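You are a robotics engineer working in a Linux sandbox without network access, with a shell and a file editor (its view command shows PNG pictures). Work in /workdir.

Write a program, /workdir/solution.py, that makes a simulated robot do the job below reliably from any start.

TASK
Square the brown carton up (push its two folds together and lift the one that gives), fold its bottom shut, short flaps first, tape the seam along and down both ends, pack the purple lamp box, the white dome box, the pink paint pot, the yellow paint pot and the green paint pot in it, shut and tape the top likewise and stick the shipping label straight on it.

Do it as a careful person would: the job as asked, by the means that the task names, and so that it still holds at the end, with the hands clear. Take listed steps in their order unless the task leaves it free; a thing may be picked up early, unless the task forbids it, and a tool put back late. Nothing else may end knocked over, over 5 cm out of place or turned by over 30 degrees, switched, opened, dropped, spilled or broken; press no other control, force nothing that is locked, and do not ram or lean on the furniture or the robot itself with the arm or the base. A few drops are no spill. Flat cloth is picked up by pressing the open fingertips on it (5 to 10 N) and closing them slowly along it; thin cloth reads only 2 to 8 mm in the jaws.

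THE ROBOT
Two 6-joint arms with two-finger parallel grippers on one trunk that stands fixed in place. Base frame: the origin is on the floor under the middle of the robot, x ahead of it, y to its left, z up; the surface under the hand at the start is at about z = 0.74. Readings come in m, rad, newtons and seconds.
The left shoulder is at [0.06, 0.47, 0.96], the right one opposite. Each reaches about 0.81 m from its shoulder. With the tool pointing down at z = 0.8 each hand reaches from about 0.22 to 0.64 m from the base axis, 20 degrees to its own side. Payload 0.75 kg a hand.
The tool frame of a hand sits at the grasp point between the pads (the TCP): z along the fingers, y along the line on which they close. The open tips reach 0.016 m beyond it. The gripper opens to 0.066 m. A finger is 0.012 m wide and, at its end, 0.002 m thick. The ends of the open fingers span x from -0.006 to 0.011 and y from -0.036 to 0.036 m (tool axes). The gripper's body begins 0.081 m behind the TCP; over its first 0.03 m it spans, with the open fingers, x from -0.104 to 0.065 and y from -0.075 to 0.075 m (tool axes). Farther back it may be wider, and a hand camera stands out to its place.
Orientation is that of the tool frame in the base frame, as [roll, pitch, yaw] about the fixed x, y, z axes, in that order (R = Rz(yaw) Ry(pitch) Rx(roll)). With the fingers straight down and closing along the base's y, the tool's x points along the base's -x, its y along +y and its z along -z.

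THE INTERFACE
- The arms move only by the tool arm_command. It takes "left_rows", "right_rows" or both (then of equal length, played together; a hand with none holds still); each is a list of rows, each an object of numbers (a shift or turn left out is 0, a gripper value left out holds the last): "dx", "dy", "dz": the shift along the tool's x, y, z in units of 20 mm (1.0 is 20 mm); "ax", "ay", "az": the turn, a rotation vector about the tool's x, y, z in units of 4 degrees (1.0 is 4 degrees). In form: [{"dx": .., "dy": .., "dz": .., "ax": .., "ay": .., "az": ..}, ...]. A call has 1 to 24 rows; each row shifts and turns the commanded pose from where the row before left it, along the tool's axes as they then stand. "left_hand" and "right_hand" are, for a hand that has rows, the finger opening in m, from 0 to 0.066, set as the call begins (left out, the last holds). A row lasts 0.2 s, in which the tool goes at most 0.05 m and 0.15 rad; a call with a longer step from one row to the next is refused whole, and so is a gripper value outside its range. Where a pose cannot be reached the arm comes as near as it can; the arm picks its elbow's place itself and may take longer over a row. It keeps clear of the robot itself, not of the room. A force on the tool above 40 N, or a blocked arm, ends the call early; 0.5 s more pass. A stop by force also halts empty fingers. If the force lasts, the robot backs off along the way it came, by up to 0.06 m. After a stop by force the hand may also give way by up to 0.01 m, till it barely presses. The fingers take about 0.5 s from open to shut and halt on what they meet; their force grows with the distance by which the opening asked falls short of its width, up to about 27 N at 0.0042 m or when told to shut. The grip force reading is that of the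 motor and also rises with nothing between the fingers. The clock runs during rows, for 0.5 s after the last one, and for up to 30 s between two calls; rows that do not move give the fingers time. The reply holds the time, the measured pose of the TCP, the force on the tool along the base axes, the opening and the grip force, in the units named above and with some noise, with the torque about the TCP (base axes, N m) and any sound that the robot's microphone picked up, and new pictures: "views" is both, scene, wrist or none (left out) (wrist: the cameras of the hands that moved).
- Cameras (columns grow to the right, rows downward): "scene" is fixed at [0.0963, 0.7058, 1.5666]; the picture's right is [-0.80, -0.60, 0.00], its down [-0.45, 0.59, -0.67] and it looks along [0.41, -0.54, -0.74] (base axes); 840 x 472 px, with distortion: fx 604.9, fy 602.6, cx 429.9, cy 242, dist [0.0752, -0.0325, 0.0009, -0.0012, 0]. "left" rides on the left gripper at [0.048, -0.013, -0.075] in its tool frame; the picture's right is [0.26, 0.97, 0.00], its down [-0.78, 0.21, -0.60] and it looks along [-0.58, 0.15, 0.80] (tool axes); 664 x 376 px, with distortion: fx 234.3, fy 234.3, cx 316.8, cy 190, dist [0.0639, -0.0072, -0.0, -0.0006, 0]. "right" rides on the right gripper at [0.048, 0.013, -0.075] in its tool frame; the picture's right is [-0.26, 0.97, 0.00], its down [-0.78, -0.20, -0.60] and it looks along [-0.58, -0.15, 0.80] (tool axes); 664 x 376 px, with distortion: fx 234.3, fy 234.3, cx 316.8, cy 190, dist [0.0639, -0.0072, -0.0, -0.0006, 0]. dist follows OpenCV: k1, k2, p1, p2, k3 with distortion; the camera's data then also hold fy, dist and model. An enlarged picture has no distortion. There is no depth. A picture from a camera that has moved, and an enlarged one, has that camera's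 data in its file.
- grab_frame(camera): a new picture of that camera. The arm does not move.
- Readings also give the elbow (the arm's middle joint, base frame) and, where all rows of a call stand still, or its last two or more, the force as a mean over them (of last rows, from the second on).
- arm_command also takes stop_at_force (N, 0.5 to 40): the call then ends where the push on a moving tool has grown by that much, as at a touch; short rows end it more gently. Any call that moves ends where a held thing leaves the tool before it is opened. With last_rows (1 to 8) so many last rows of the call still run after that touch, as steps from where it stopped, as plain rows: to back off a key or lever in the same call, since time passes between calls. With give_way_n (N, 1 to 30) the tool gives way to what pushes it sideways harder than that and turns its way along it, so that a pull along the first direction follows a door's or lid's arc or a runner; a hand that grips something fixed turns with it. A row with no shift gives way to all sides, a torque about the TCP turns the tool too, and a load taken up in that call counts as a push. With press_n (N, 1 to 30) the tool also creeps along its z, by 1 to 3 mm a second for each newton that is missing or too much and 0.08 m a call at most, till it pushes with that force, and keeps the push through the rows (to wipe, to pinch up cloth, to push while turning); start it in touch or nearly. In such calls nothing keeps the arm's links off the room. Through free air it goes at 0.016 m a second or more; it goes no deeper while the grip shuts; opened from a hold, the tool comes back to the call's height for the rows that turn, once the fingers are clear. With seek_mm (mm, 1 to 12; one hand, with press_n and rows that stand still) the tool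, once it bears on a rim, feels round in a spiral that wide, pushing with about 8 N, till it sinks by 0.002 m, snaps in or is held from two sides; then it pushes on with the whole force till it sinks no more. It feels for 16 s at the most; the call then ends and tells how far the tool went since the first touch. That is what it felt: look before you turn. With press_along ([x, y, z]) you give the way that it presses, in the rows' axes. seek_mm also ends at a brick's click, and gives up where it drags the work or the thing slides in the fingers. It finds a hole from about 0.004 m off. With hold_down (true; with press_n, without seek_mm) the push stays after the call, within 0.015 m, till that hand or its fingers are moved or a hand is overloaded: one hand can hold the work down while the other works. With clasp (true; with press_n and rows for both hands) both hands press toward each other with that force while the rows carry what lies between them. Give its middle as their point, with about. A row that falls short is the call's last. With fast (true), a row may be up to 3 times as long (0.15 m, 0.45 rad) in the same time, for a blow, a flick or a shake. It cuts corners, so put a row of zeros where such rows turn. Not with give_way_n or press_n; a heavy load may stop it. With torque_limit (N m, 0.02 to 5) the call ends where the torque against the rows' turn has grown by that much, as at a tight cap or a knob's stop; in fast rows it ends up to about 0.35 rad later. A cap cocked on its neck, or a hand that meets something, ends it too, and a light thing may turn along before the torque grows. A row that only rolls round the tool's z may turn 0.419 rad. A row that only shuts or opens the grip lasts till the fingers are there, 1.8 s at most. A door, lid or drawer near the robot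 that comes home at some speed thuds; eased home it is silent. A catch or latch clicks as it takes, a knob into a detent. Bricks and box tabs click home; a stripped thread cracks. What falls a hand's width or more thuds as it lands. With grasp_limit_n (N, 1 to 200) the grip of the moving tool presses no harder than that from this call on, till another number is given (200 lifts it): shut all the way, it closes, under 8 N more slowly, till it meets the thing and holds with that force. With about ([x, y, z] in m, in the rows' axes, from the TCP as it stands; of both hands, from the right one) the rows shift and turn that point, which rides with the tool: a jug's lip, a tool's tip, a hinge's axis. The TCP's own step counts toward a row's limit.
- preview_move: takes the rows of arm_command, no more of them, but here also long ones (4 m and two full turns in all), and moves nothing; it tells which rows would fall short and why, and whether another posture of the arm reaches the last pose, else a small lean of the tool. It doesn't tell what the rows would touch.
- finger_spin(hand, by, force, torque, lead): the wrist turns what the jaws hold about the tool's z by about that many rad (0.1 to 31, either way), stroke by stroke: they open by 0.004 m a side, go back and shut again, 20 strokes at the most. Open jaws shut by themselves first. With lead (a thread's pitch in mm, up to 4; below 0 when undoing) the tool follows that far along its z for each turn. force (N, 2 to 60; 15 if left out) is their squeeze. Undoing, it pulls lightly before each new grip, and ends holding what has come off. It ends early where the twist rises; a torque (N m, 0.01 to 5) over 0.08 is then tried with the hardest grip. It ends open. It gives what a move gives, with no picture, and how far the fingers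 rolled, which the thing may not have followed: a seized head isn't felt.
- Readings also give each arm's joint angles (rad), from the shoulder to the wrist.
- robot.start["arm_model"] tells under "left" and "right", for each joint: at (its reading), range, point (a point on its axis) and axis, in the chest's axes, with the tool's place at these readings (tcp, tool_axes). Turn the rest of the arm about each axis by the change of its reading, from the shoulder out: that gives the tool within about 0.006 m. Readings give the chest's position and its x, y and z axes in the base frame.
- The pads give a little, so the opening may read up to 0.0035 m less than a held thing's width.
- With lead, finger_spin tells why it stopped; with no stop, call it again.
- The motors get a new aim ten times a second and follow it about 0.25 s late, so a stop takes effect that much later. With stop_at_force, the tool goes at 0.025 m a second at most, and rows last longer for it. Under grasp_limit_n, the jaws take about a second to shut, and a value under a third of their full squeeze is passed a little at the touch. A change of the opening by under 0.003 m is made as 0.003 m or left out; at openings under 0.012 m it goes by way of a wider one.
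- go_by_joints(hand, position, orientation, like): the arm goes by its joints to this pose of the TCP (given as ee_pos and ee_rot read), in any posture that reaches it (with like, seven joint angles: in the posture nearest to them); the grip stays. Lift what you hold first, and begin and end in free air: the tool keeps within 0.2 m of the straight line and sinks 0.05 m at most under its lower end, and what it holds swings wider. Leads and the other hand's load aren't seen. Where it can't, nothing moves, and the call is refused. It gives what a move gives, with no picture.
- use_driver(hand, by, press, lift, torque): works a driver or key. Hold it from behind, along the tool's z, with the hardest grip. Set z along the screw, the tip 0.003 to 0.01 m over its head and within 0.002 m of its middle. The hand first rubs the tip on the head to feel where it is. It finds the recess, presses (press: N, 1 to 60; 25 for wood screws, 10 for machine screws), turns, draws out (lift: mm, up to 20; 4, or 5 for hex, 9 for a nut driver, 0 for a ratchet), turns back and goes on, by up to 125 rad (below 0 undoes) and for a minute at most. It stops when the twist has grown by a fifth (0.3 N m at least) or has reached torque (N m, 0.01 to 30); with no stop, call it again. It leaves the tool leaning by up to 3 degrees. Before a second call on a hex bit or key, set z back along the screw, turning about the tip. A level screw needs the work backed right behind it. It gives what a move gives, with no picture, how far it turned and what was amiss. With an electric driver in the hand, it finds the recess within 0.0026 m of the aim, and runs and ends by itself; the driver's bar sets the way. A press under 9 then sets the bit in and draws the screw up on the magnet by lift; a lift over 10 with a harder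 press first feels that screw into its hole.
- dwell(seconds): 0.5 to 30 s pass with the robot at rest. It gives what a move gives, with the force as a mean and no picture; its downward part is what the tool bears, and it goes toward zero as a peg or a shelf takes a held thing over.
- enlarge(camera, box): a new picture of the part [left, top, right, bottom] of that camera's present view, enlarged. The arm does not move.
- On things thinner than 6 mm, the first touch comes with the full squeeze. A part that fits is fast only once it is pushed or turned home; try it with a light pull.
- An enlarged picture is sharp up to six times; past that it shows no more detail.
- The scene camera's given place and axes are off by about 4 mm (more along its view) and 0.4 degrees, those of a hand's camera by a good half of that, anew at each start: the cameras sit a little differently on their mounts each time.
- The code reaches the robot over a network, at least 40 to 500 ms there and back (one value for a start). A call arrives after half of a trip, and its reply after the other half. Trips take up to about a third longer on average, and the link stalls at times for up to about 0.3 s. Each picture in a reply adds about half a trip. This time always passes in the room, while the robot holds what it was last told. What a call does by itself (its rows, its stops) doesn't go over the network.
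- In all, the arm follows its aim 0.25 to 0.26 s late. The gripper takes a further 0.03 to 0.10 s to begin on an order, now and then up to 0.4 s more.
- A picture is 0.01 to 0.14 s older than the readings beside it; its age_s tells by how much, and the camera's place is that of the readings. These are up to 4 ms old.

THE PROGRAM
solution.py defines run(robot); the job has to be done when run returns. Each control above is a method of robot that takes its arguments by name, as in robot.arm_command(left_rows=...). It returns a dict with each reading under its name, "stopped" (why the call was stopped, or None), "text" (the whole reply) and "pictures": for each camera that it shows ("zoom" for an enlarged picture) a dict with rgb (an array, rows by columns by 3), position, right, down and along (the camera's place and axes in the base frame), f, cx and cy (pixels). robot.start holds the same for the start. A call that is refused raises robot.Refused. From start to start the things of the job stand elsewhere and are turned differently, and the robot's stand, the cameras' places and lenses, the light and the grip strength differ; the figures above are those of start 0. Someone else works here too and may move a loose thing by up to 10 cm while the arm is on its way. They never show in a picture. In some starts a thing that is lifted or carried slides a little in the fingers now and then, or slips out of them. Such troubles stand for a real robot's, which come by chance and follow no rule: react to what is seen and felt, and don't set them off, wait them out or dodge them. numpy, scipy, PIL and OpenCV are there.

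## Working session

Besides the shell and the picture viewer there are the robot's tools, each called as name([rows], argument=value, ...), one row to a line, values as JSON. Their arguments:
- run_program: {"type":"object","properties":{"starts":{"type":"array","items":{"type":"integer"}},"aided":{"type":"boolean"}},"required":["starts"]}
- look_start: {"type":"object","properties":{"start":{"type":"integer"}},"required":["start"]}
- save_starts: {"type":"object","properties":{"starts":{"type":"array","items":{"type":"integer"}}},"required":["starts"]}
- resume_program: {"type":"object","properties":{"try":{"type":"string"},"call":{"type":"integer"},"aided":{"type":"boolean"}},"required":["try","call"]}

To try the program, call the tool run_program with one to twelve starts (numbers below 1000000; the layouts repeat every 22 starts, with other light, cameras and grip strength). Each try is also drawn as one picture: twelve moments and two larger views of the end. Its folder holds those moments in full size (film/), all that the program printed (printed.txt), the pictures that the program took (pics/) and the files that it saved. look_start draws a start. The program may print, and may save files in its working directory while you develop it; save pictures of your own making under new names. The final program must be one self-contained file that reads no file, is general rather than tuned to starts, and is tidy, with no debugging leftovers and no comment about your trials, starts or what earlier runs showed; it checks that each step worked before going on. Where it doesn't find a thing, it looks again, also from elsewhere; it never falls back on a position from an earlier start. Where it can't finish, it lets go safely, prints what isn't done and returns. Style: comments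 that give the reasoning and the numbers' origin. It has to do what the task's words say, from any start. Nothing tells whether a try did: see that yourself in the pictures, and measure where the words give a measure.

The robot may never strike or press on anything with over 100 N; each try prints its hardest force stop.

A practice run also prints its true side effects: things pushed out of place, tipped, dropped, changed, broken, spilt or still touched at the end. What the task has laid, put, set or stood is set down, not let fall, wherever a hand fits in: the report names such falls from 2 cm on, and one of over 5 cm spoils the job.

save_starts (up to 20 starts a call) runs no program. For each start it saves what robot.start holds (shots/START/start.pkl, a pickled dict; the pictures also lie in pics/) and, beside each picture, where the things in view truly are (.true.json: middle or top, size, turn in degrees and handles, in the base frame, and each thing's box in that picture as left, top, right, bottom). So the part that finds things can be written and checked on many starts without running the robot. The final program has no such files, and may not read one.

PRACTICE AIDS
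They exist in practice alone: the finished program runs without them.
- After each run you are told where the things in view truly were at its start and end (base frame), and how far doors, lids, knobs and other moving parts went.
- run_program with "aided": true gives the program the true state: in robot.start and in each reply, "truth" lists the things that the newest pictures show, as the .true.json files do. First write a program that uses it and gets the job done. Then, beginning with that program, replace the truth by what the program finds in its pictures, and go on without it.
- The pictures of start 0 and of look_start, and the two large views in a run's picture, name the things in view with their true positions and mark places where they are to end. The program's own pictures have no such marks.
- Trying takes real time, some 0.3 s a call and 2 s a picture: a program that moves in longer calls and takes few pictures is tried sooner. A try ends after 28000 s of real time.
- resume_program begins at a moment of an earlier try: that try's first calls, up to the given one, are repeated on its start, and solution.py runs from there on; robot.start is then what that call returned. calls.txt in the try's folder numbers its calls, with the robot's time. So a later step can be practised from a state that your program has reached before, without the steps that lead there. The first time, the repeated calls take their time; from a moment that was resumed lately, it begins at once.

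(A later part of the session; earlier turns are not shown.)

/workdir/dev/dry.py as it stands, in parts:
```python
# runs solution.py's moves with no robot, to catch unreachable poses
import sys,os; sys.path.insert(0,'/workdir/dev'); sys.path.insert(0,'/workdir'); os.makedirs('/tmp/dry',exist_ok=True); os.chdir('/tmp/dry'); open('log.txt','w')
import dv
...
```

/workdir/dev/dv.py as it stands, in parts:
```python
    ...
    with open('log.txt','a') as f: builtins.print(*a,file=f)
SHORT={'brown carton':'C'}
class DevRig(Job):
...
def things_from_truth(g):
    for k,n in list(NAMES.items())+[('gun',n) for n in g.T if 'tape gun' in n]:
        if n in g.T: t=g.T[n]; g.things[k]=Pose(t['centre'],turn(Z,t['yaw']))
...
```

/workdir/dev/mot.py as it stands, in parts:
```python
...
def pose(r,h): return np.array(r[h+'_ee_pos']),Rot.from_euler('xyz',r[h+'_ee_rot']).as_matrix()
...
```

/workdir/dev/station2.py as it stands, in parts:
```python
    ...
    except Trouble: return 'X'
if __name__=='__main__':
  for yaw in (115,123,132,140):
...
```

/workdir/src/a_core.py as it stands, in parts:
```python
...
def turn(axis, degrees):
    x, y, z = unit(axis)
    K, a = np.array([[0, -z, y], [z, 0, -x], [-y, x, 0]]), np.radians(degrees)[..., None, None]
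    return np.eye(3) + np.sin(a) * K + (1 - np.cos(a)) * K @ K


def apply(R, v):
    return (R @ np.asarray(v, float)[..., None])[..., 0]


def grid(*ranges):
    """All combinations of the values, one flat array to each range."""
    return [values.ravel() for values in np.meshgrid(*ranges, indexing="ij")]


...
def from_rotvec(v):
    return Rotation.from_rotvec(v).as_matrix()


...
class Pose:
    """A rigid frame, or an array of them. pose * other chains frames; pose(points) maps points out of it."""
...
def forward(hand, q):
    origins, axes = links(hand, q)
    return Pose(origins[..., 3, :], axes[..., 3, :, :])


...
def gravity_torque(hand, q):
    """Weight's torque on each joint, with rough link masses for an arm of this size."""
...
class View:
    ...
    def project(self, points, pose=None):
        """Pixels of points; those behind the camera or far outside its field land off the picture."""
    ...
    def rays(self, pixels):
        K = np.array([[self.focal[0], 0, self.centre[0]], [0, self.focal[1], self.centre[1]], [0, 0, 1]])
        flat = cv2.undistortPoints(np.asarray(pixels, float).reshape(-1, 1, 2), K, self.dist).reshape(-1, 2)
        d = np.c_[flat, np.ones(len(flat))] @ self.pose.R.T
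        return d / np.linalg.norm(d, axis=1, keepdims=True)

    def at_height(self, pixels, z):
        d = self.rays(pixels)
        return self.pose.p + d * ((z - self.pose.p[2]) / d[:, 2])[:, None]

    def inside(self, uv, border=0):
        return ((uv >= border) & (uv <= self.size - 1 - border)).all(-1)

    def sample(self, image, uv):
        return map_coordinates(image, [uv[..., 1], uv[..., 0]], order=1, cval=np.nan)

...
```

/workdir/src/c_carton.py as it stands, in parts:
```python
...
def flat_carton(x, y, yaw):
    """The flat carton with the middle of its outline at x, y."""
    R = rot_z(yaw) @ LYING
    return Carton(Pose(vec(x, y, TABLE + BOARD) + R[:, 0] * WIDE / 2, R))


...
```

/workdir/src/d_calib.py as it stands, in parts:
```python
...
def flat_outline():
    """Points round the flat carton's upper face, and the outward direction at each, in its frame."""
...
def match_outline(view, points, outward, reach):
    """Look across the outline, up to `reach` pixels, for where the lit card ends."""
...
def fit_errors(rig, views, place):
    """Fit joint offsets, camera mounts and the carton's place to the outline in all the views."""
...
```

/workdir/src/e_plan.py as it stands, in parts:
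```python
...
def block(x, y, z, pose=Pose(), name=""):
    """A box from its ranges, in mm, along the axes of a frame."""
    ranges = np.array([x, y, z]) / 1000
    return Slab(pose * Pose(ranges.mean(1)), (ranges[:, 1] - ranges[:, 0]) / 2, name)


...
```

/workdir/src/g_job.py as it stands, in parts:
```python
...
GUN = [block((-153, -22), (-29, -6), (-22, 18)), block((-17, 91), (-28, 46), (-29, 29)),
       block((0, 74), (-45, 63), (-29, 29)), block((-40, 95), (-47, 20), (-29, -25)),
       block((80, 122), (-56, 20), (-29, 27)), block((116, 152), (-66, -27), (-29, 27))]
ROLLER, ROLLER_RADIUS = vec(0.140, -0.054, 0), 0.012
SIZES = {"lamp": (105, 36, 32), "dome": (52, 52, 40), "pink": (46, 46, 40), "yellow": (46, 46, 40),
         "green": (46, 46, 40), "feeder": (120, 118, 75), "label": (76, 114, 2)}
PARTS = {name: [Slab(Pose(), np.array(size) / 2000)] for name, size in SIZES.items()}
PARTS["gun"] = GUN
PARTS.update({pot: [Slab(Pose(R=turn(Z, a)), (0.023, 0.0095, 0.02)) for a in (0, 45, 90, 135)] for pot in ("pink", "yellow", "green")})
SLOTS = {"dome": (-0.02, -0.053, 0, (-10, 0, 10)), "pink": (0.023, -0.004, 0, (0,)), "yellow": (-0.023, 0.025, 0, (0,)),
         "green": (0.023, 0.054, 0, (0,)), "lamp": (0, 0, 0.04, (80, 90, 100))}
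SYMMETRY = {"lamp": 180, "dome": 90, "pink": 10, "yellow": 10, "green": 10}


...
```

View /workdir/v/m1.png

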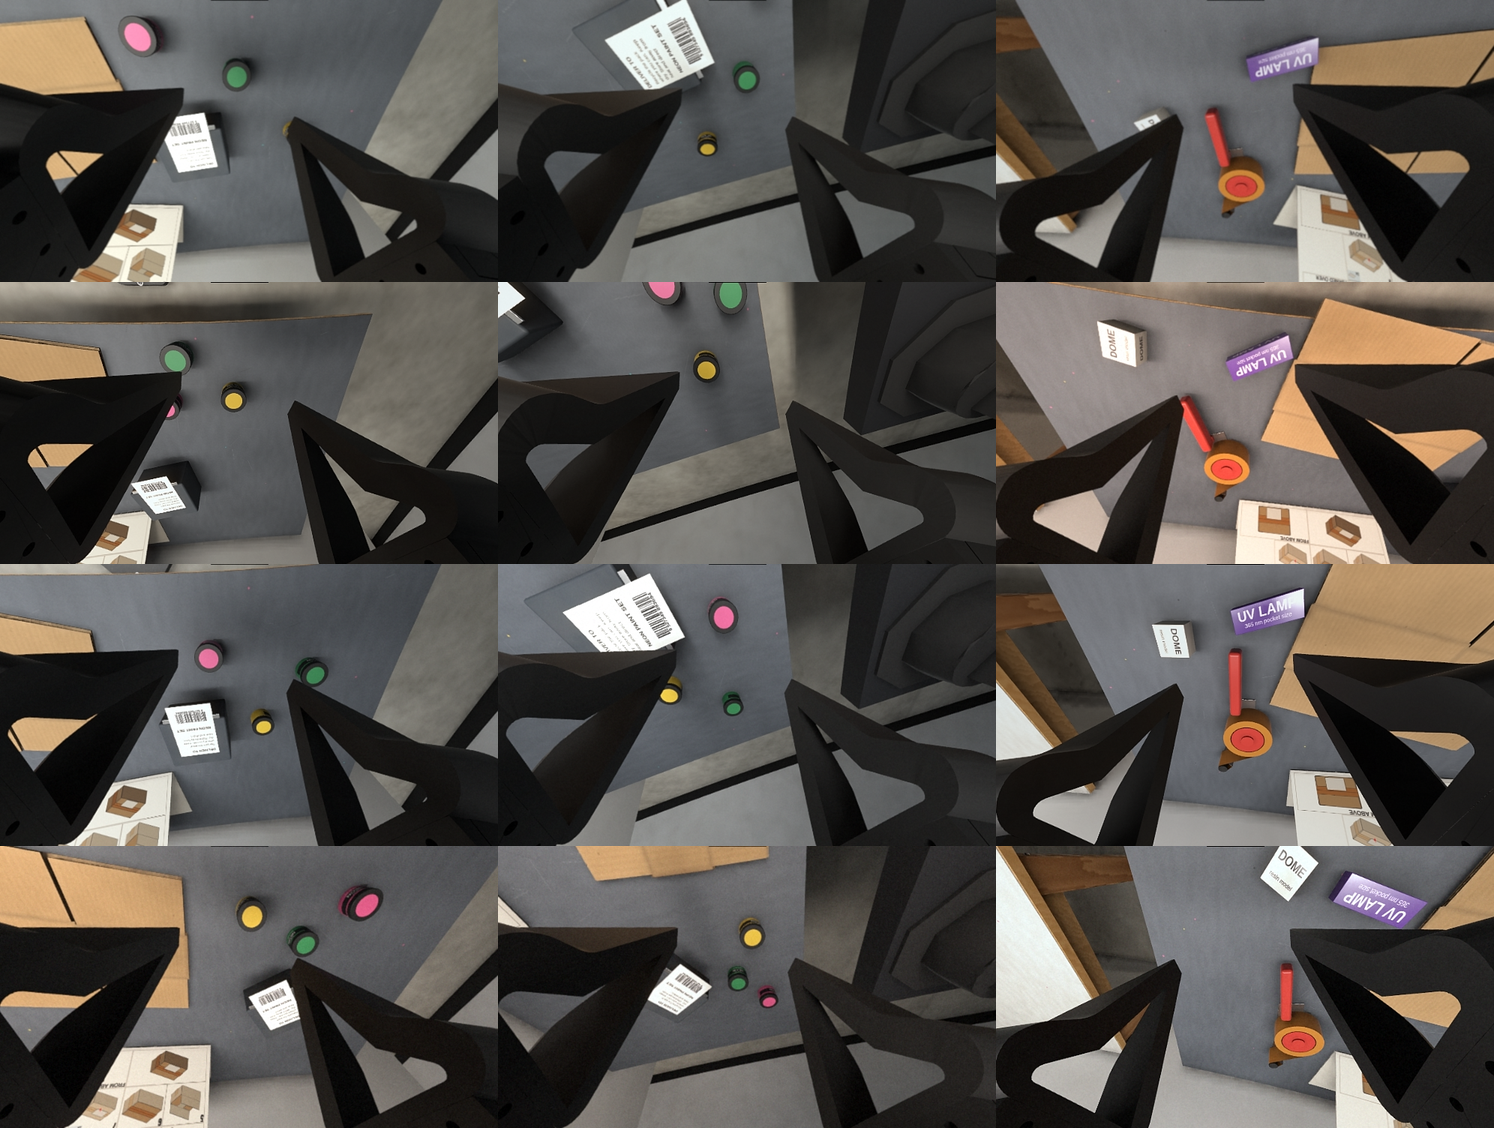

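```bash
cd /workdir
cat > dev/sv.py <<'EOF'
# loads the survey runs with fitted cameras (cached)
import sys; sys.path.insert(0,'/workdir/dev')
from dv import *
class Fake:
    def __init__(s): s.arms={h:Arm(h) for h in HANDS}; s.scene_fix=Pose()
def survey(s,run='065'):
    f=f'/workdir/runs/{run}_start{s}/fitted.pkl'
    if not os.path.exists(f):
        views,extra,place,T,TT=pickle.load(open(f.replace('fitted','views'),'rb')); g=Fake()
        carton,sh,res=fit_errors(g,views,place)
        for v in views+extra:
            a=g.arms.get(v.hand); v.pose=forward(v.hand,v.read+a.offset)*v.in_tool*a.mount if a else v.given*g.scene_fix
            for k in('red','brown'): v.__dict__.pop(k,None)
        g.T=T; g.things={}; things_from_truth(g)
        pickle.dump((views,extra,carton,g.things,g.arms,g.scene_fix),open(f,'wb'))
    return pickle.load(open(f,'rb'))
STARTS=(0,1,2,3,4,5,6,7,9)
EOF
cat > /tmp/a.py <<'EOF'
import sys; sys.path.insert(0,'/workdir/dev')
from sv import *
P={'pink':[(0,0,.02)],'yellow':[(0,0,.02)],'green':[(0,0,.02)],'lamp':[(.048,0,.016),(-.048,0,.016),(0,.015,.016),(0,-.015,.016)],'dome':[(.02,.02,.02),(-.02,-.02,.02)],'label':[(.033,.05,0),(-.033,-.05,0)],'gun':[(-.1,-.017,.018),(.05,.009,.028)]}
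out={k:[] for k in list(P)+['table','card','roll']}
for s in STARTS:
    views,extra,carton,things,arms,fix=survey(s)
    for v in views+extra:
        hsv=cv2.cvtColor(v.rgb.astype(np.float32)/255,cv2.COLOR_RGB2HSV)
        pts={k:things[k](np.array(p,float)) for k,p in P.items() if k in things}
        pts['roll']=things['gun'](np.array([(0.037,0.009+0.045,0.028)])); pts['card']=carton.pose(np.array([(0,0.01,0.02),(-.2,0.01,-.02)])); pts['table']=np.array([(0.66,y,0.74) for y in(0,-.55,.55)])
        for k,p in pts.items():
            for uv in v.project(p):
                if v.inside(uv,3):
                    c=hsv[int(uv[1]+.5),int(uv[0]+.5)]
                    if c[2]>0.22 or k=='table': out[k].append(c)
for k,c in out.items():
    c=np.array(c); c[:,0]=(c[:,0]+60)%360-60 if k in('gun','pink') else c[:,0]
    print(k,len(c),*[n+str(np.round(np.percentile(c[:,i],[2,8,20,50,80,92,98]),2 if i else 0).tolist()) for i,n in enumerate('HSV')])
EOF
python3 /tmp/a.py
```

```text
pink 69 H[-27.0, -26.0, -25.0, -22.0, -19.0, -17.0, 42.0] S[0.04, 0.42, 0.46, 0.52, 0.55, 0.56, 0.59] V[0.42, 0.67, 0.79, 0.87, 0.93, 0.98, 1.0]
yellow 62 H[43.0, 43.0, 45.0, 46.0, 48.0, 50.0, 89.0] S[0.05, 0.5, 0.58, 0.64, 0.7, 0.72, 0.74] V[0.43, 0.71, 0.75, 0.84, 0.92, 0.99, 1.0]
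green 70 H[123.0, 129.0, 133.0, 137.0, 140.0, 143.0, 145.0] S[0.3, 0.36, 0.39, 0.47, 0.54, 0.56, 0.57] V[0.34, 0.4, 0.5, 0.54, 0.6, 0.64, 0.67]
lamp 332 H[137.0, 251.0, 262.0, 267.0, 271.0, 274.0, 296.0] S[0.01, 0.09, 0.19, 0.33, 0.46, 0.54, 0.58] V[0.39, 0.49, 0.59, 0.67, 0.83, 0.96, 1.0]
dome 136 H[0.0, 0.0, 30.0, 70.0, 184.0, 200.0, 222.0] S[0.0, 0.0, 0.01, 0.03, 0.05, 0.07, 0.11] V[0.51, 0.66, 0.82, 0.96, 1.0, 1.0, 1.0]
label 209 H[0.0, 0.0, 30.0, 168.0, 193.0, 204.0, 240.0] S[0.0, 0.0, 0.01, 0.03, 0.06, 0.08, 0.09] V[0.29, 0.55, 0.84, 0.96, 1.0, 1.0, 1.0]
gun 203 H[-2.0, 1.0, 3.0, 4.0, 5.0, 7.0, 11.0] S[0.24, 0.37, 0.47, 0.64, 0.7, 0.72, 0.73] V[0.62, 0.7, 0.76, 0.83, 0.9, 0.95, 0.99]
table 332 H[0.0, 10.0, 29.0, 206.0, 222.0, 232.0, 300.0] S[0.0, 0.02, 0.04, 0.07, 0.14, 0.29, 0.7] V[0.02, 0.09, 0.29, 0.42, 0.51, 0.75, 0.88]
card 276 H[29.0, 30.0, 32.0, 33.0, 34.0, 35.0, 36.0] S[0.36, 0.39, 0.4, 0.43, 0.45, 0.48, 0.5] V[0.58, 0.64, 0.68, 0.75, 0.81, 0.84, 0.92]
roll 110 H[9.0, 12.0, 17.0, 28.0, 31.0, 32.0, 33.0] S[0.53, 0.6, 0.63, 0.67, 0.71, 0.74, 0.75] V[0.62, 0.71, 0.76, 0.81, 0.88, 0.91, 0.95]
```

```bash
cd /workdir && cat > src/f_see.py <<'EOF'


# ---------------------------------------------------------- finding things
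# A thing is known by the colour and the outline of its top. Sizes (mm) are measured on pictures.

SIZES = {"lamp": (105, 36, 32), "dome": (52, 52, 40), "pink": (46, 46, 40), "yellow": (46, 46, 40),
         "green": (46, 46, 40), "label": (76, 114, 0)}
HEIGHTS = {"gun": 0.029, "label": 0.075, **{name: SIZES[name][2] / 2000 for name in ("lamp", "dome", "pink", "yellow", "green")}}
SYMMETRY = {"lamp": 180, "dome": 90, "pink": 10, "yellow": 10, "green": 10, "label": 180, "gun": 360}
# Hue (degrees), how far it may be off, and the least saturation. The other things are white.
COLOURS = {"pink": (-23, 14, 0.3), "yellow": (48, 9, 0.42), "green": (136, 25, 0.24), "lamp": (270, 22, 0.16), "gun": (2, 9, 0.25)}


def rectangle(x, y, top, drop):
    """An outline as rows of point, outward direction and the depth of the side below it."""
    rows = []
    for out in (X, Y, -X, -Y):
        along = np.cross(Z, out)
        half = vec(np.ptp(x), np.ptp(y), 0) / 2000
        length = abs(along @ half) - 0.004
        for t in np.linspace(-length, length, int(length / 0.004) + 3):
            rows.append(np.r_[vec(np.mean(x), np.mean(y), top) / 1000 + out * half + along * t, out, drop / 1000])
    return np.array(rows)


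def circle(x, y, top, radius):
    out = turn(Z, np.arange(0, 360, 15)) @ X
    return np.c_[(vec(x, y, top) + out * radius) / 1000, out, np.zeros(len(out))]


OUTLINES = {name: rectangle((-a / 2, a / 2), (-b / 2, b / 2), c / 2, c) for name, (a, b, c) in SIZES.items()}
OUTLINES.update({pot: circle(0, 0, 20, 16.5) for pot in ("pink", "yellow", "green")})
OUTLINES["gun"] = np.r_[rectangle((-153, -22), (-29, -6), 18, 40), circle(37, 9, 29, 36)]


def likeness(view, name):
    """A picture that steps up by about 1 from the surroundings to a thing's colour."""
    rgb = cv2.GaussianBlur(view.rgb.astype(np.float32) / 255, (0, 0), 0.7)
    if name not in COLOURS:
        return np.log(np.maximum(rgb.min(2), 0.2)) / 0.4
    hue, spread, least = COLOURS[name]
    h, s, v = cv2.split(cv2.cvtColor(rgb, cv2.COLOR_RGB2HSV))
    near = (spread - np.abs((h - hue + 180) % 360 - 180)) / 4
    return 1.5 * np.clip(np.min([near + 0.5, (s - least) / 0.16 + 0.5, (v - 0.18) / 0.1], axis=0), 0, 1)


def patches(view, name, image):
    """The middles of the patches in a picture that could be this thing, at the height of its top."""
    top, found = TABLE + HEIGHTS[name] + OUTLINES[name][0, 2], []
    area = 0.003 if name == "gun" else np.prod(np.ptp(OUTLINES[name][:, :2], axis=0))
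    for level in [0.7] if name in COLOURS else np.log([0.8, 0.62, 0.48]) / 0.4:
        mask = cv2.morphologyEx((image > level).astype(np.uint8), cv2.MORPH_OPEN, np.ones((2, 2)))
        for contour in cv2.findContours(mask, cv2.RETR_EXTERNAL, cv2.CHAIN_APPROX_SIMPLE)[0]:
            hull = cv2.convexHull(contour)[:, 0]
            if len(hull) > 3 and (view.rays(hull)[:, 2] < -0.1).all():
                (x, y), sides, _ = cv2.minAreaRect(view.at_height(hull, top)[:, :2].astype(np.float32))
                if (0.3 < np.prod(sides) / area < 4 and 0.19 < x < 0.8 and abs(y) < 0.8
                        and all(np.hypot(x - p[0], y - p[1]) > 0.01 for p in found)):
                    found.append(vec(x, y, TABLE + HEIGHTS[name]))
    return found


def contrast(view, image, outline, poses, width):
    """For each pose, how much of the outline has the colour just within it and not just without."""
    points, out = poses[:, None](outline[:, :3]), apply(poses.R[:, None], outline[:, 3:6])
    # A side that faces the camera may have the colour too, so there the thing ends at the side's foot.
    faced = ((view.pose.p - points) * out).sum(-1) > 0
    inner, outer = (view.sample(image, view.project(p.reshape(-1, 3))).reshape(faced.shape) for p in (
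        points - out * width, points + out * width - Z * (faced * outline[:, 6])[..., None]))
    return np.tanh(np.nan_to_num(inner - outer)).mean(1)


def fit_thing(view, image, name, middle):
    """The pose near this middle at which the thing's outline fits best, and how well (0 to 1)."""
    outline = OUTLINES[name]
    anchor = vec(-0.0875, -0.0175, 0) if name == "gun" else np.zeros(3)       # the patch of a gun is its handle
    pixel = np.linalg.norm(middle - view.pose.p) / view.focal[0]
    yaw, yaws = 0.0, np.arange(0, SYMMETRY[name], 6.0) if SYMMETRY[name] > 10 else np.zeros(1)
    for step in (0.005, 0.002, 0.001, 0.0005):
        dx, dy, turns = grid(np.arange(-3, 4) * step, np.arange(-3, 4) * step, yaw + yaws)
        poses = Pose(middle + np.c_[dx, dy, 0 * dx], turn(Z, turns))
        best = contrast(view, image, outline, poses * Pose(-anchor), max(step, pixel)).argmax()
        middle, yaw, yaws = poses.p[best], turns[best], np.arange(-3, 4) * step * 300 * (len(yaws) > 1)
    pose = Pose(middle, turn(Z, yaw)) * Pose(-anchor)
    return contrast(view, image, outline, pose[None], max(0.002, 1.5 * pixel))[0], pose


def find_thing(name, views):
    """The thing's pose from the view that shows it best, or None."""
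    best = (0.5, None)
    for view in views:
        image = likeness(view, name)
        for middle in patches(view, name, image):
            best = max(best, fit_thing(view, image, name, middle), key=lambda found: found[0])
    return best[1]
EOF
python3 - <<'EOF'
s=open('/workdir/src/g_job.py').read()
a=s.index('SIZES = {"lamp"'); b=s.index('PARTS = {name')
s=s[:a]+s[b:]
s=s.replace('SYMMETRY = {"lamp": 180, "dome": 90, "pink": 10, "yellow": 10, "green": 10}\n','')
s=s.replace('PARTS["gun"] = GUN\n','PARTS["gun"] = GUN\nPARTS["feeder"] = [block((-60, 60), (-59, 59), (-38, 37))]\n')
open('/workdir/src/g_job.py','w').write(s)
EOF
cat > /tmp/a.py <<'EOF'
import sys; sys.path.insert(0,'/workdir/dev')
from sv import *
res={k:[] for k in OUTLINES}; t=time.time()
for s in STARTS:
    views,extra,carton,things,arms,fix=survey(s)
    for k in OUTLINES:
        for i,v in enumerate(extra):
            im=likeness(v,k)
            for m in patches(v,k,im):
                sc,p=fit_thing(v,im,k,m); T=things[k]; d=T.inv()*p
                yaw=(np.degrees(np.arctan2(d.R[1,0],d.R[0,0]))+SYMMETRY[k]/2)%SYMMETRY[k]-SYMMETRY[k]/2
                res[k].append((s,i,v.hand is not None,sc,*(d.p[:2]*1000 if SYMMETRY[k]>10 else (p.p-T.p)[:2]*1000),yaw))
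print(time.time()-t)
for k,r in res.items():
    r=np.array(r); ok=np.hypot(r[:,4],r[:,5])<15
    print(k,'false max',np.round(np.sort(r[~ok,3])[-4:],2),'best per start',[round(r[ok&(r[:,0]==s),3].max(initial=0),2).item() for s in STARTS])
    for h in (0,1):
        g=r[ok&(r[:,2]==h)&(r[:,3]>0.55)]; print('   ','hand' if h else 'scene',len(g),'mean',np.round(g[:,4:].mean(0),1),'sd',np.round(g[:,4:].std(0),1),'max',np.round(np.abs(g[:,4:]).max(0),1))
EOF
python3 /tmp/a.py
```

```text
40.88294053077698
lamp false max [] best per start [0.9, 0.91, 0.91, 0.73, 0.9, 0.9, 0.9, 0.9, 0.9]
    scene 17 mean [2.3 0.5 0.5] sd [4.  3.7 0.7] max [10.9  9.1  2.6]
    hand 10 mean [1.7 0.5 0.4] sd [2.8 2.3 0.7] max [6.1 5.2 2. ]
dome false max [0.74 0.77 0.79 0.9 ] best per start [0.97, 0.98, 0.98, 0.98, 0.97, 0.97, 0.93, 0.98, 0.96]
    scene 18 mean [ 0.4 -0.2  0.7] sd [3.7 4.4 0.6] max [7.8 9.  1.9]
    hand 15 mean [-0.2  0.2  0.2] sd [2.9 3.3 0.9] max [6.5 9.2 2. ]
pink false max [0.38 0.44 0.44 0.5 ] best per start [0.9, 0.9, 0.9, 0.89, 0.9, 0.88, 0.91, 0.91, 0.9]
    scene 10 mean [ 1.1 -1.7 -2.3] sd [0.9 4.  2.4] max [2.6 7.7 4.7]
    hand 11 mean [-0.1  0.1 -0.5] sd [4.3 3.4 3.2] max [8.8 6.3 4.9]
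yellow false max [0.37 0.45 0.47 0.5 ] best per start [0.91, 0.91, 0.9, 0.9, 0.67, 0.63, 0.91, 0.9, 0.9]
    scene 12 mean [ 0.6 -3.2  1.7] sd [1.2 2.3 2.1] max [2.7 7.1 4.1]
    hand 15 mean [-1.9 -0.6  0.1] sd [4.5 3.4 2.9] max [11.6  8.1  4.5]
green false max [0.3  0.39 0.55 0.68] best per start [0.91, 0.9, 0.9, 0.91, 0.9, 0.9, 0.9, 0.9, 0.91]
    scene 14 mean [-0.7 -2.8  0.3] sd [3.1 3.1 2.6] max [7.  7.1 4.9]
    hand 15 mean [-1.4 -0.5 -1.4] sd [4.7 2.6 3.1] max [12.3  6.   4.9]
label false max [0.46 0.46 0.46 0.48] best per start [0.91, 0.99, 0.99, 0.99, 0.97, 0.98, 0.98, 0.98, 0.98]
    scene 14 mean [ 2.6 -0.5 -0.1] sd [3.1 2.  0.2] max [8.5 3.6 0.7]
    hand 12 mean [ 0.6  0.3 -0.3] sd [4.3 3.9 0.9] max [8.1 7.3 2.5]
gun false max [0.38 0.44 0.45 0.47] best per start [0.87, 0.88, 0.89, 0.9, 0.88, 0.9, 0.89, 0.88, 0.89]
    scene 18 mean [-1.8  4.7 -0.2] sd [2.5 2.6 2.9] max [ 5.2  9.4 11.6]
    hand 16 mean [-3.4  1.3  0.3] sd [3.9 3.5 0.4] max [10.7  6.9  1.1]
```

```bash
cd /workdir && cat > /tmp/a.py <<'EOF'
import sys; sys.path.insert(0,'/workdir/dev')
from sv import *
D={}
for s in STARTS:
    views,extra,carton,things,arms,fix=survey(s); T=pickle.load(open(f'runs/065_start{s}/views.pkl','rb'))[3]
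    c=T['brown carton']; 
    print(s,'carton err',np.round((carton.pose.p-c['centre'])[:2]*1000,1),np.round(np.degrees(np.arctan2(carton.pose.R[1,0],carton.pose.R[0,0]))-180-c['yaw'],1))
    D[s]=[]
    for i,v in enumerate(views+extra):
        o=[]
        for k in OUTLINES:
            if not v.inside(v.project(things[k].p),5).all(): continue
            sc,p=fit_thing(v,likeness(v,k),k,things[k](vec(-0.0875,-0.0175,0)*(k=='gun')))
            if sc>0.75: o.append(f"{k[:2]}{np.round((p.p-things[k].p)[:2]*1000).astype(int).tolist()}".replace(' ','')); D[s].append((i,k,p,sc))
        if s in(0,4,7) and o: print('   ',i,v.hand,*o)
pickle.dump(D,open('/tmp/D.pkl','wb'))
EOF
python3 /tmp/a.py
```

```text
0 carton err [-0.8 -1.6] 0.0
    0 None la[1,-4]
    1 left la[-2,-2]
    2 left la[-2,-5] do[-1,-4]
    3 left la[0,-5]
    4 left do[2,-4] pi[0,-4]
    5 left do[9,-14]
    6 left la[1,-3] do[3,-7]
    7 right gu[-5,2]
    8 right la[0,-3]
    10 right la[-1,-1]
    13 None la[3,-7] do[3,-4] ye[-1,-3] gu[-1,3]
    14 left pi[0,1] gr[-1,1] la[-2,2]
    15 left gr[-2,1] la[-3,2]
    16 right la[2,-3] gu[-5,-1]
    17 right do[0,-1]
    18 None ye[-2,-2]
    19 None la[1,-4] do[2,-2] gu[-2,4]
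1 carton err [-0.4  0.9] 0.5
2 carton err [2.8 3.1] 0.5
3 carton err [-1.6 -2.1] 0.1
4 carton err [-5.2  3.2] 1.2
    0 None la[2,-1] do[2,2]
    1 left la[-8,2]
    2 left la[-1,-4] do[1,3]
    3 left la[-2,-5] do[0,-3]
    4 left do[0,-1]
    5 left do[11,-2]
    6 left la[-1,2] do[4,-5]
    7 right gu[-5,6]
    8 right la[-7,6]
    10 right ye[-10,9] la[-8,5]
    11 right la[-7,3]
    12 right gr[-11,-8] la[-8,2]
    13 None la[5,-4] do[4,0] gu[-4,9]
    14 left pi[-8,3] gr[-11,3] la[-6,5]
    15 left pi[-9,3] gr[-12,3] la[-8,5]
    16 right do[1,3] gu[-6,5]
    17 right la[-3,0] do[-1,2]
    19 None la[2,0] do[2,2] gu[-4,9]
5 carton err [-3.7 -1.5] 0.2
6 carton err [-0.6 -0.9] 0.1
7 carton err [ 1.8 -5.3] 0.2
    1 left la[2,-8]
    2 left la[1,-6]
    3 left la[-1,-8]
    4 left ye[4,-6]
    6 left la[1,-11]
    7 right la[6,-6] gu[-6,-3]
    8 right la[4,0]
    10 right ye[3,-4] gr[4,-4]
    11 right la[3,-5]
    12 right la[7,-1]
    13 None la[1,-12] do[2,-9] pi[2,-8] ye[1,-7] gr[1,-7] la[2,-9] gu[0,-3]
    14 left pi[6,-6] ye[5,-4] gr[4,-5] la[4,-7]
    15 left ye[6,-6] gr[5,-6] la[5,-7]
    16 right la[-1,-6] do[-1,-5] gu[-10,-8]
    18 None pi[2,-7] ye[1,-7] gr[1,-7] la[1,-8]
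    19 None la[-1,-7] do[0,-5] gu[-2,-1]
9 carton err [-3.6 -1.8] -0.6
```

```bash
cd /workdir && cat > /tmp/b.py <<'EOF'
import sys; sys.path.insert(0,'/workdir/dev')
from sv import *
D=pickle.load(open('/tmp/D.pkl','rb')); points,outward=flat_outline()
def data(s):
    views,extra,carton,things,arms,fix=survey(s); V=views+extra
    M=[]
    for v in V:
        good,found,n=match_outline(v,carton.pose(points),outward@carton.pose.R.T,4 if v.hand else 5)
        r=((v.project(carton.pose(points))-found)*n).sum(1); good&=np.abs(r)<(1.5 if v in views else 2.5); M.append((good,found,n))
    obs=[(i,k,V[i].project(p.p+Z*OUTLINES[k][0,2])[0]) for i,k,p,sc in D[s] if k!='gun']
    return V,M,obs,carton,things,arms,fix
def fit(s,d,truth,load,tie,K=np.zeros(6),sp=(2,.7,.7,4,2,4),wc=3):
    V,M,obs,carton,things,arms,fix=d; names=[k for k in OUTLINES if k!='gun']
    spread=np.r_[np.tile(np.r_[np.radians(sp),[0.002]*3,[0.004]*3],2),[0.004,0.004,0.007],[0.007]*3,[0.05,0.05,0.3],[0.0004 if truth else 0.05]*12,np.radians([0,.3,.3,1,1,0])*load]
    place=np.r_[(carton.pose.p-carton.pose.R[:,0]*WIDE/2)[:2],np.arctan2(carton.pose.R[1,0],carton.pose.R[0,0])-np.pi/2]
    G=[gravity_torque(v.hand,v.read) if v.hand else None for v in V]
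    def f(x,full=False):
        x=x*spread; C=flat_carton(*(place+x[30:33])); W=C.pose(points); P=[]; out=[]
        for v,g,(good,found,n) in zip(V,G,M):
            if v.hand: a=x[12*HANDS.index(v.hand):][:12]; p=forward(v.hand,v.read+a[:6]+(K+x[45:51])*g)*v.in_tool*Pose(a[6:9],from_rotvec(a[9:]))
            else: p=v.given*Pose(x[24:27],from_rotvec(x[27:30]))
            P.append(p); out.append(((v.project(W[good],p)-found[good])*n[good]).sum(1)/wc)
        o=[(V[i].project(things[k].p+Z*OUTLINES[k][0,2]+np.r_[x[33+2*names.index(k):][:2],0],P[i])[0]-uv)/(0.6 if V[i].hand else 0.8) for i,k,uv in obs]
        o=np.ravel(o); o=o/np.sqrt(np.sqrt(1+(o/2)**2))
        if full: return np.concatenate(out)*wc,o,C,x
        return np.r_[np.concatenate(out),o*tie,x/np.maximum(spread,1e-9)]
    r=least_squares(f,np.zeros(51),method='lm',max_nfev=600); return f(r.x,True)+(r.cost,)
if __name__=='__main__':
  for s in STARTS:
    d=data(s)
    for truth,load in ((1,0),(1,1)):
        a,o,C,x,cost=fit(s,d,truth,load,1)
        print(s,truth,load,'cost %.0f rms %.2f things %.2f'%(cost,a.std(),o.std()),np.round(np.degrees(x[:6]),1),np.round(np.degrees(x[12:18]),1),np.round(np.degrees(x[46:50]),2),np.round(x[24:27]*1000),np.round(np.degrees(x[27:30]),1))
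EOF
time python3 /tmp/b.py
```

```text
0 1 0 cost 52 rms 0.48 things 0.66 [-1.1  0.2 -0.4  2.4  1.2  0.1] [-0.9 -0.2  0.3  2.8 -0.9 -1.5] [0. 0. 0. 0.] [-3.  2.  7.] [0.1 0.1 0. ]
0 1 1 cost 52 rms 0.48 things 0.65 [-1.1  0.1 -0.4  2.4  1.2  0.1] [-0.9 -0.2  0.3  2.8 -0.9 -1.5] [ 0.01  0.01 -0.09 -0.02] [-3.  1.  7.] [0.1 0.1 0. ]
1 1 0 cost 49 rms 0.49 things 0.50 [ 0.1 -0.2  0.2  0.  -0.6 -1.2] [ 0.5  0.4 -0.6 -0.9  0.1 -7. ] [0. 0. 0. 0.] [-5. -1.  5.] [ 0. -0.  0.]
1 1 1 cost 46 rms 0.47 things 0.50 [ 0.1 -0.5  0.1  0.  -0.6 -1.3] [ 0.4  0.  -0.6 -0.8 -0.  -7.1] [0.03 0.06 0.18 0.01] [-5. -1.  6.] [ 0. -0.  0.]
2 1 0 cost 77 rms 0.56 things 0.79 [ 0.3  0.1 -0.1 -0.8 -0.   0.3] [ 0.7 -0.2  0.3 -0.5 -1.7  5.5] [0. 0. 0. 0.] [-1.  2.  3.] [-0.3 -0.   0.2]
2 1 1 cost 70 rms 0.53 things 0.75 [ 0.3 -0.5 -0.1 -0.8 -0.1  0.2] [ 0.6 -0.7  0.4 -0.4 -1.8  5.4] [0.06 0.08 0.22 0.08] [-1.  2.  3.] [-0.3 -0.   0.2]
3 1 0 cost 74 rms 0.57 things 0.83 [-1.1  0.1 -0.6  3.   1.5 -0.7] [-0.2 -0.3  0.4  1.4 -0.9 -3.8] [0. 0. 0. 0.] [ 1.  6. 11.] [0.5 0.  0.1]
3 1 1 cost 72 rms 0.54 things 0.83 [-1.1 -0.1 -0.2  3.   1.5 -0.8] [-0.2 -0.5  0.7  1.4 -0.9 -3.9] [ 0.02 -0.07  0.05  0.08] [ 1.  6. 11.] [0.5 0.  0.1]
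4 1 0 cost 133 rms 0.71 things 1.32 [-1.8  0.7 -1.2  3.3  3.5 -2.7] [ 0.1  0.1 -0.1  0.   0.6  2. ] [0. 0. 0. 0.] [-2. -3.  3.] [-0.1  0.2 -0.1]
4 1 1 cost 127 rms 0.73 things 1.21 [-1.7  0.8 -0.8  3.2  3.5 -2.6] [ 0.1  0.2  0.4 -0.   0.5  2. ] [ 0.01 -0.13 -0.64  0.1 ] [-1. -3.  3.] [-0.1  0.2 -0.1]
5 1 0 cost 78 rms 0.57 things 0.98 [ 0.4  0.1 -0.2  0.1 -0.8  3.2] [ 0.7  0.1 -0.  -2.2  0.4 -5. ] [0. 0. 0. 0.] [-3. -1.  5.] [-0.2  0.2  0.2]
5 1 1 cost 77 rms 0.57 things 0.97 [ 0.4 -0.1 -0.2  0.1 -0.9  3.2] [ 0.7 -0.  -0.  -2.2  0.4 -5.1] [ 0.02  0.03 -0.01  0.05] [-3. -1.  5.] [-0.2  0.2  0.2]
6 1 0 cost 68 rms 0.57 things 0.73 [-1.   0.1 -0.7  2.8  1.9  0.6] [ 0.3  0.6 -0.8 -0.6  0.6 -0.9] [0. 0. 0. 0.] [-1. -1.  6.] [ 0.1 -0.  -0.2]
6 1 1 cost 68 rms 0.57 things 0.74 [-1.  -0.  -0.6  2.8  1.9  0.6] [ 0.3  0.5 -0.7 -0.6  0.6 -0.9] [ 0.01 -0.02  0.01 -0.02] [-2. -1.  6.] [ 0.1 -0.  -0.2]
7 1 0 cost 95 rms 0.65 things 0.88 [-0.1 -0.5  0.8  1.  -2.4  1.8] [ 1.8  0.6 -0.7 -5.7  0.5  2.6] [0. 0. 0. 0.] [-2.  2.  6.] [-0.3  0.1 -0. ]
7 1 1 cost 88 rms 0.63 things 0.80 [-0.1 -0.9  1.1  1.  -2.4  1.7] [ 1.8  0.2 -0.4 -5.6  0.4  2.6] [ 0.03 -0.02  0.41  0.12] [-2.  2.  6.] [-0.3  0.1 -0. ]
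9 1 0 cost 87 rms 0.61 things 0.84 [-2.   0.1 -0.7  5.2  1.5  2. ] [-1.   0.3 -0.8  2.8  1.7 -0.4] [0. 0. 0. 0.] [-3.  0. -2.] [ 0.3 -0.5 -0.3]
9 1 1 cost 84 rms 0.61 things 0.81 [-2.   0.2 -0.3  5.2  1.5  2. ] [-1.   0.3 -0.4  2.8  1.7 -0.4] [ 0.01 -0.13 -0.38  0.08] [-3. -0. -2.] [ 0.3 -0.5 -0.3]
real	1m17.468s
user	1m17.299s
sys	0m0.348s
```

```bash
cd /workdir && cat > /tmp/c.py <<'EOF'
import sys; sys.path.insert(0,'/workdir/dev'); sys.path.insert(0,'/tmp')
from b import *
def fit2(s,d,mode):
    V,M,obs,carton,things,arms,fix=d; names=[k for k in OUTLINES if k!='gun']
    ex={'none':np.zeros(12),'base':np.tile(np.r_[[0.004]*3,[0.01]*3],2),'drive':np.radians([.5]*12),'sign':np.radians([.5]*12),'gain':np.array([0.02]*12),'focal':np.array([0.01]*12),'sin':np.radians([1]*12),'table':np.array([0.004]*12),'mount':np.tile(np.r_[[0.01]*3,[0.03]*3],2)}[mode]
    spread=np.r_[np.tile(np.r_[np.radians((2,.7,.7,4,2,4)),[0.002]*3,[0.004]*3],2),[0.004,0.004,0.007],[0.007]*3,[0.05,0.05,0.3],[0.0004]*12,ex]
    place=np.r_[(carton.pose.p-carton.pose.R[:,0]*WIDE/2)[:2],np.arctan2(carton.pose.R[1,0],carton.pose.R[0,0])-np.pi/2]
    G=[np.tanh(gravity_torque(v.hand,v.read)/0.05) if v.hand else None for v in V]
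    DR=[]; last={h:vec(-0.25,-0.55,2.05,0,1.5,0) for h in HANDS}
    for v in V:
        DR.append(np.sign(v.read-last[v.hand]) if v.hand else None)
        if v.hand: last[v.hand]=v.read
    F0=[v.focal.copy() for v in V]
    def f(x,full=False):
        x=x*spread; C=flat_carton(*(place+x[30:33])); W=C.pose(points)+Z*x[45]*(mode=='table'); P=[]; out=[]
        for v,g,dr,f0,(good,found,n) in zip(V,G,DR,F0,M):
            if v.hand:
                k=HANDS.index(v.hand); a=x[12*k:][:12]; e=x[45+6*k:][:6]; q=v.read+a[:6]
                q=q+{'drive':e*dr,'sign':e*g,'gain':e*(v.read-[.5,0,1.5,0,1.3,0]),'sin':e*np.cos(2*v.read)}.get(mode,0)
                p=forward(v.hand,q)*v.in_tool*Pose(a[6:9],from_rotvec(a[9:]))
                if mode=='base': p=Pose(SHOULDER[v.hand]+e[:3],from_rotvec(e[3:]))*Pose(-SHOULDER[v.hand])*p
                if mode=='mount': p=p*Pose(e[:3],from_rotvec(e[3:]))
                if mode=='focal': v.focal=f0*(1+e[0])
            else: p=v.given*Pose(x[24:27],from_rotvec(x[27:30]))
            P.append(p); out.append(((v.project(W[good],p)-found[good])*n[good]).sum(1)/3)
        o=[(V[i].project(things[k].p+Z*OUTLINES[k][0,2]+Z*x[45]*(mode=='table')+np.r_[x[33+2*names.index(k):][:2],0],P[i])[0]-uv)/(0.6 if V[i].hand else 0.8) for i,k,uv in obs]
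        o=np.ravel(o); o=o/np.sqrt(np.sqrt(1+(o/2)**2))
        if full: return np.concatenate(out)*3,o,C,x
        return np.r_[np.concatenate(out),o,x/np.maximum(spread,1e-9)]
    r=least_squares(f,np.zeros(57),method='lm',max_nfev=500); res=f(r.x,True)+(r.cost,)
    for v,f0 in zip(V,F0): v.focal=f0
    return res
for s in map(int,sys.argv[1:]):
    d=data(s)
    for mode in ('none','base','drive','sign','gain','focal','table','mount'):
        a,o,C,x,cost=fit2(s,d,mode); print(s,mode,'cost %.0f rms %.2f things %.2f'%(cost,a.std(),o.std()),np.round(x[45:]*(57.3 if mode in('drive','sign','sin') else 1000),1))
EOF
export OMP_NUM_THREADS=1 OPENBLAS_NUM_THREADS=1; python3 /tmp/c.py 4 9 > /tmp/o1 & python3 /tmp/c.py 7 2; wait; cat /tmp/o1
```

```text
7 none cost 95 rms 0.65 things 0.88 [0. 0. 0. 0. 0. 0. 0. 0. 0. 0. 0. 0.]
7 base cost 49 rms 0.46 things 0.53 [-5.9  0.8  0.5  1.7 -1.2  0.6  1.1  4.   0.9 -6.4  0.9  2.4]
7 drive cost 75 rms 0.59 things 0.72 [-0.  -0.  -0.1 -0.1  0.1  0.1 -0.1 -0.1 -0.  -0.  -0.1  0. ]
7 sign cost 77 rms 0.59 things 0.73 [ 0.  -0.1  0.3 -0.  -0.1  0.   0.   0.1 -0.2  0.2  0.1  0. ]
7 gain cost 61 rms 0.49 things 0.70 [ 6.7 10.1  2.4 -2.8  2.1  2.1 -5.7 -6.5 -4.4 -2.1 -4.2 -0.4]
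7 focal cost 89 rms 0.64 things 0.85 [ 1.4  0.   0.   0.   0.   0.  14.2  0.   0.   0.   0.   0. ]
7 table cost 95 rms 0.65 things 0.88 [-0.5  0.   0.   0.   0.   0.   0.   0.   0.   0.   0.   0. ]
7 mount cost 87 rms 0.65 things 0.89 [  0.5   1.8   0.4 -10.6   0.6   8.3   2.9   2.8   4.    0.1   0.4   2.2]
2 none cost 77 rms 0.56 things 0.79 [0. 0. 0. 0. 0. 0. 0. 0. 0. 0. 0. 0.]
2 base cost 53 rms 0.46 things 0.63 [-0.9 -1.3  0.  -0.1 -4.  -0.4 -5.7 -0.1  0.4  1.3  2.4  0.3]
2 drive cost 70 rms 0.54 things 0.74 [-0.1  0.1  0.   0.   0.  -0.   0.  -0.  -0.  -0.   0.1  0. ]
2 sign cost 72 rms 0.55 things 0.75 [ 0.   0.  -0.   0.1 -0.   0.   0.  -0.   0.1 -0.  -0.1  0. ]
2 gain cost 61 rms 0.50 things 0.66 [-3.5 -1.  -4.8 -0.4 -3.9 -0.7  3.8  7.6  0.7 -6.1  0.1 -1.3]
2 focal cost 76 rms 0.56 things 0.80 [6.3 0.  0.  0.  0.  0.  2.8 0.  0.  0.  0.  0. ]
2 table cost 77 rms 0.57 things 0.79 [-0.3  0.   0.   0.   0.   0.   0.   0.   0.   0.   0.   0. ]
2 mount cost 74 rms 0.56 things 0.81 [-1.5  0.9  2.1 -3.6  1.   0.1 -0.1 -2.5  0.1 -7.4 -6.5 14.6]
4 none cost 133 rms 0.71 things 1.32 [0. 0. 0. 0. 0. 0. 0. 0. 0. 0. 0. 0.]
4 base cost 67 rms 0.56 things 0.69 [ 9.1  2.8  1.8 -1.7 -4.3  1.4  0.3  0.6  2.2  0.7  0.1  0. ]
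4 drive cost 96 rms 0.67 things 0.93 [-0.1 -0.1 -0.1  0.1 -0.2 -0.1 -0.1  0.   0.   0.  -0.   0. ]
4 sign cost 121 rms 0.74 things 1.12 [ 0.   0.2 -0.5 -0.1  0.2  0.   0.   0.1 -0.  -0.  -0.   0. ]
4 gain cost 88 rms 0.66 things 0.80 [-11.9  -6.6  -8.9  14.2  -9.   -1.3  -4.5   0.1  -1.7   2.3   0.8   0.5]
4 focal cost 132 rms 0.71 things 1.32 [3.6 0.  0.  0.  0.  0.  3.3 0.  0.  0.  0.  0. ]
4 table cost 126 rms 0.69 things 1.27 [-3.7  0.   0.   0.   0.   0.   0.   0.   0.   0.   0.   0. ]
4 mount cost 129 rms 0.72 things 1.30 [-1.6  4.7 -0.5  1.7  9.9 -2.3  0.3 -1.8  0.5 -3.4 -4.   3.3]
9 none cost 87 rms 0.61 things 0.84 [0. 0. 0. 0. 0. 0. 0. 0. 0. 0. 0. 0.]
9 base cost 55 rms 0.48 things 0.64 [ 2.3  4.   0.8 -4.8 -1.   2.3  4.   0.9  2.6  3.8  4.9 -1.2]
9 drive cost 78 rms 0.57 things 0.78 [-0.   0.   0.   0.  -0.  -0.  -0.   0.   0.1  0.  -0.  -0.1]
9 sign cost 84 rms 0.61 things 0.79 [ 0.   0.1 -0.3 -0.1  0.   0.   0.   0.1 -0.3 -0.   0.   0. ]
9 gain cost 65 rms 0.53 things 0.70 [-5.1  1.8 -4.9  4.  -4.8 -3.8 -8.5 -5.7 -2.2  3.7  1.1 -2.6]
9 focal cost 87 rms 0.61 things 0.83 [-2.7  0.   0.   0.   0.   0.  -1.8  0.   0.   0.   0.   0. ]
9 table cost 87 rms 0.60 things 0.85 [-0.6  0.   0.   0.   0.   0.   0.   0.   0.   0.   0.   0. ]
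9 mount cost 85 rms 0.61 things 0.84 [-0.4  0.4 -0.4 -3.1  3.1 -4.7 -0.1 -0.7  2.9  2.  -6.   8.2]
```

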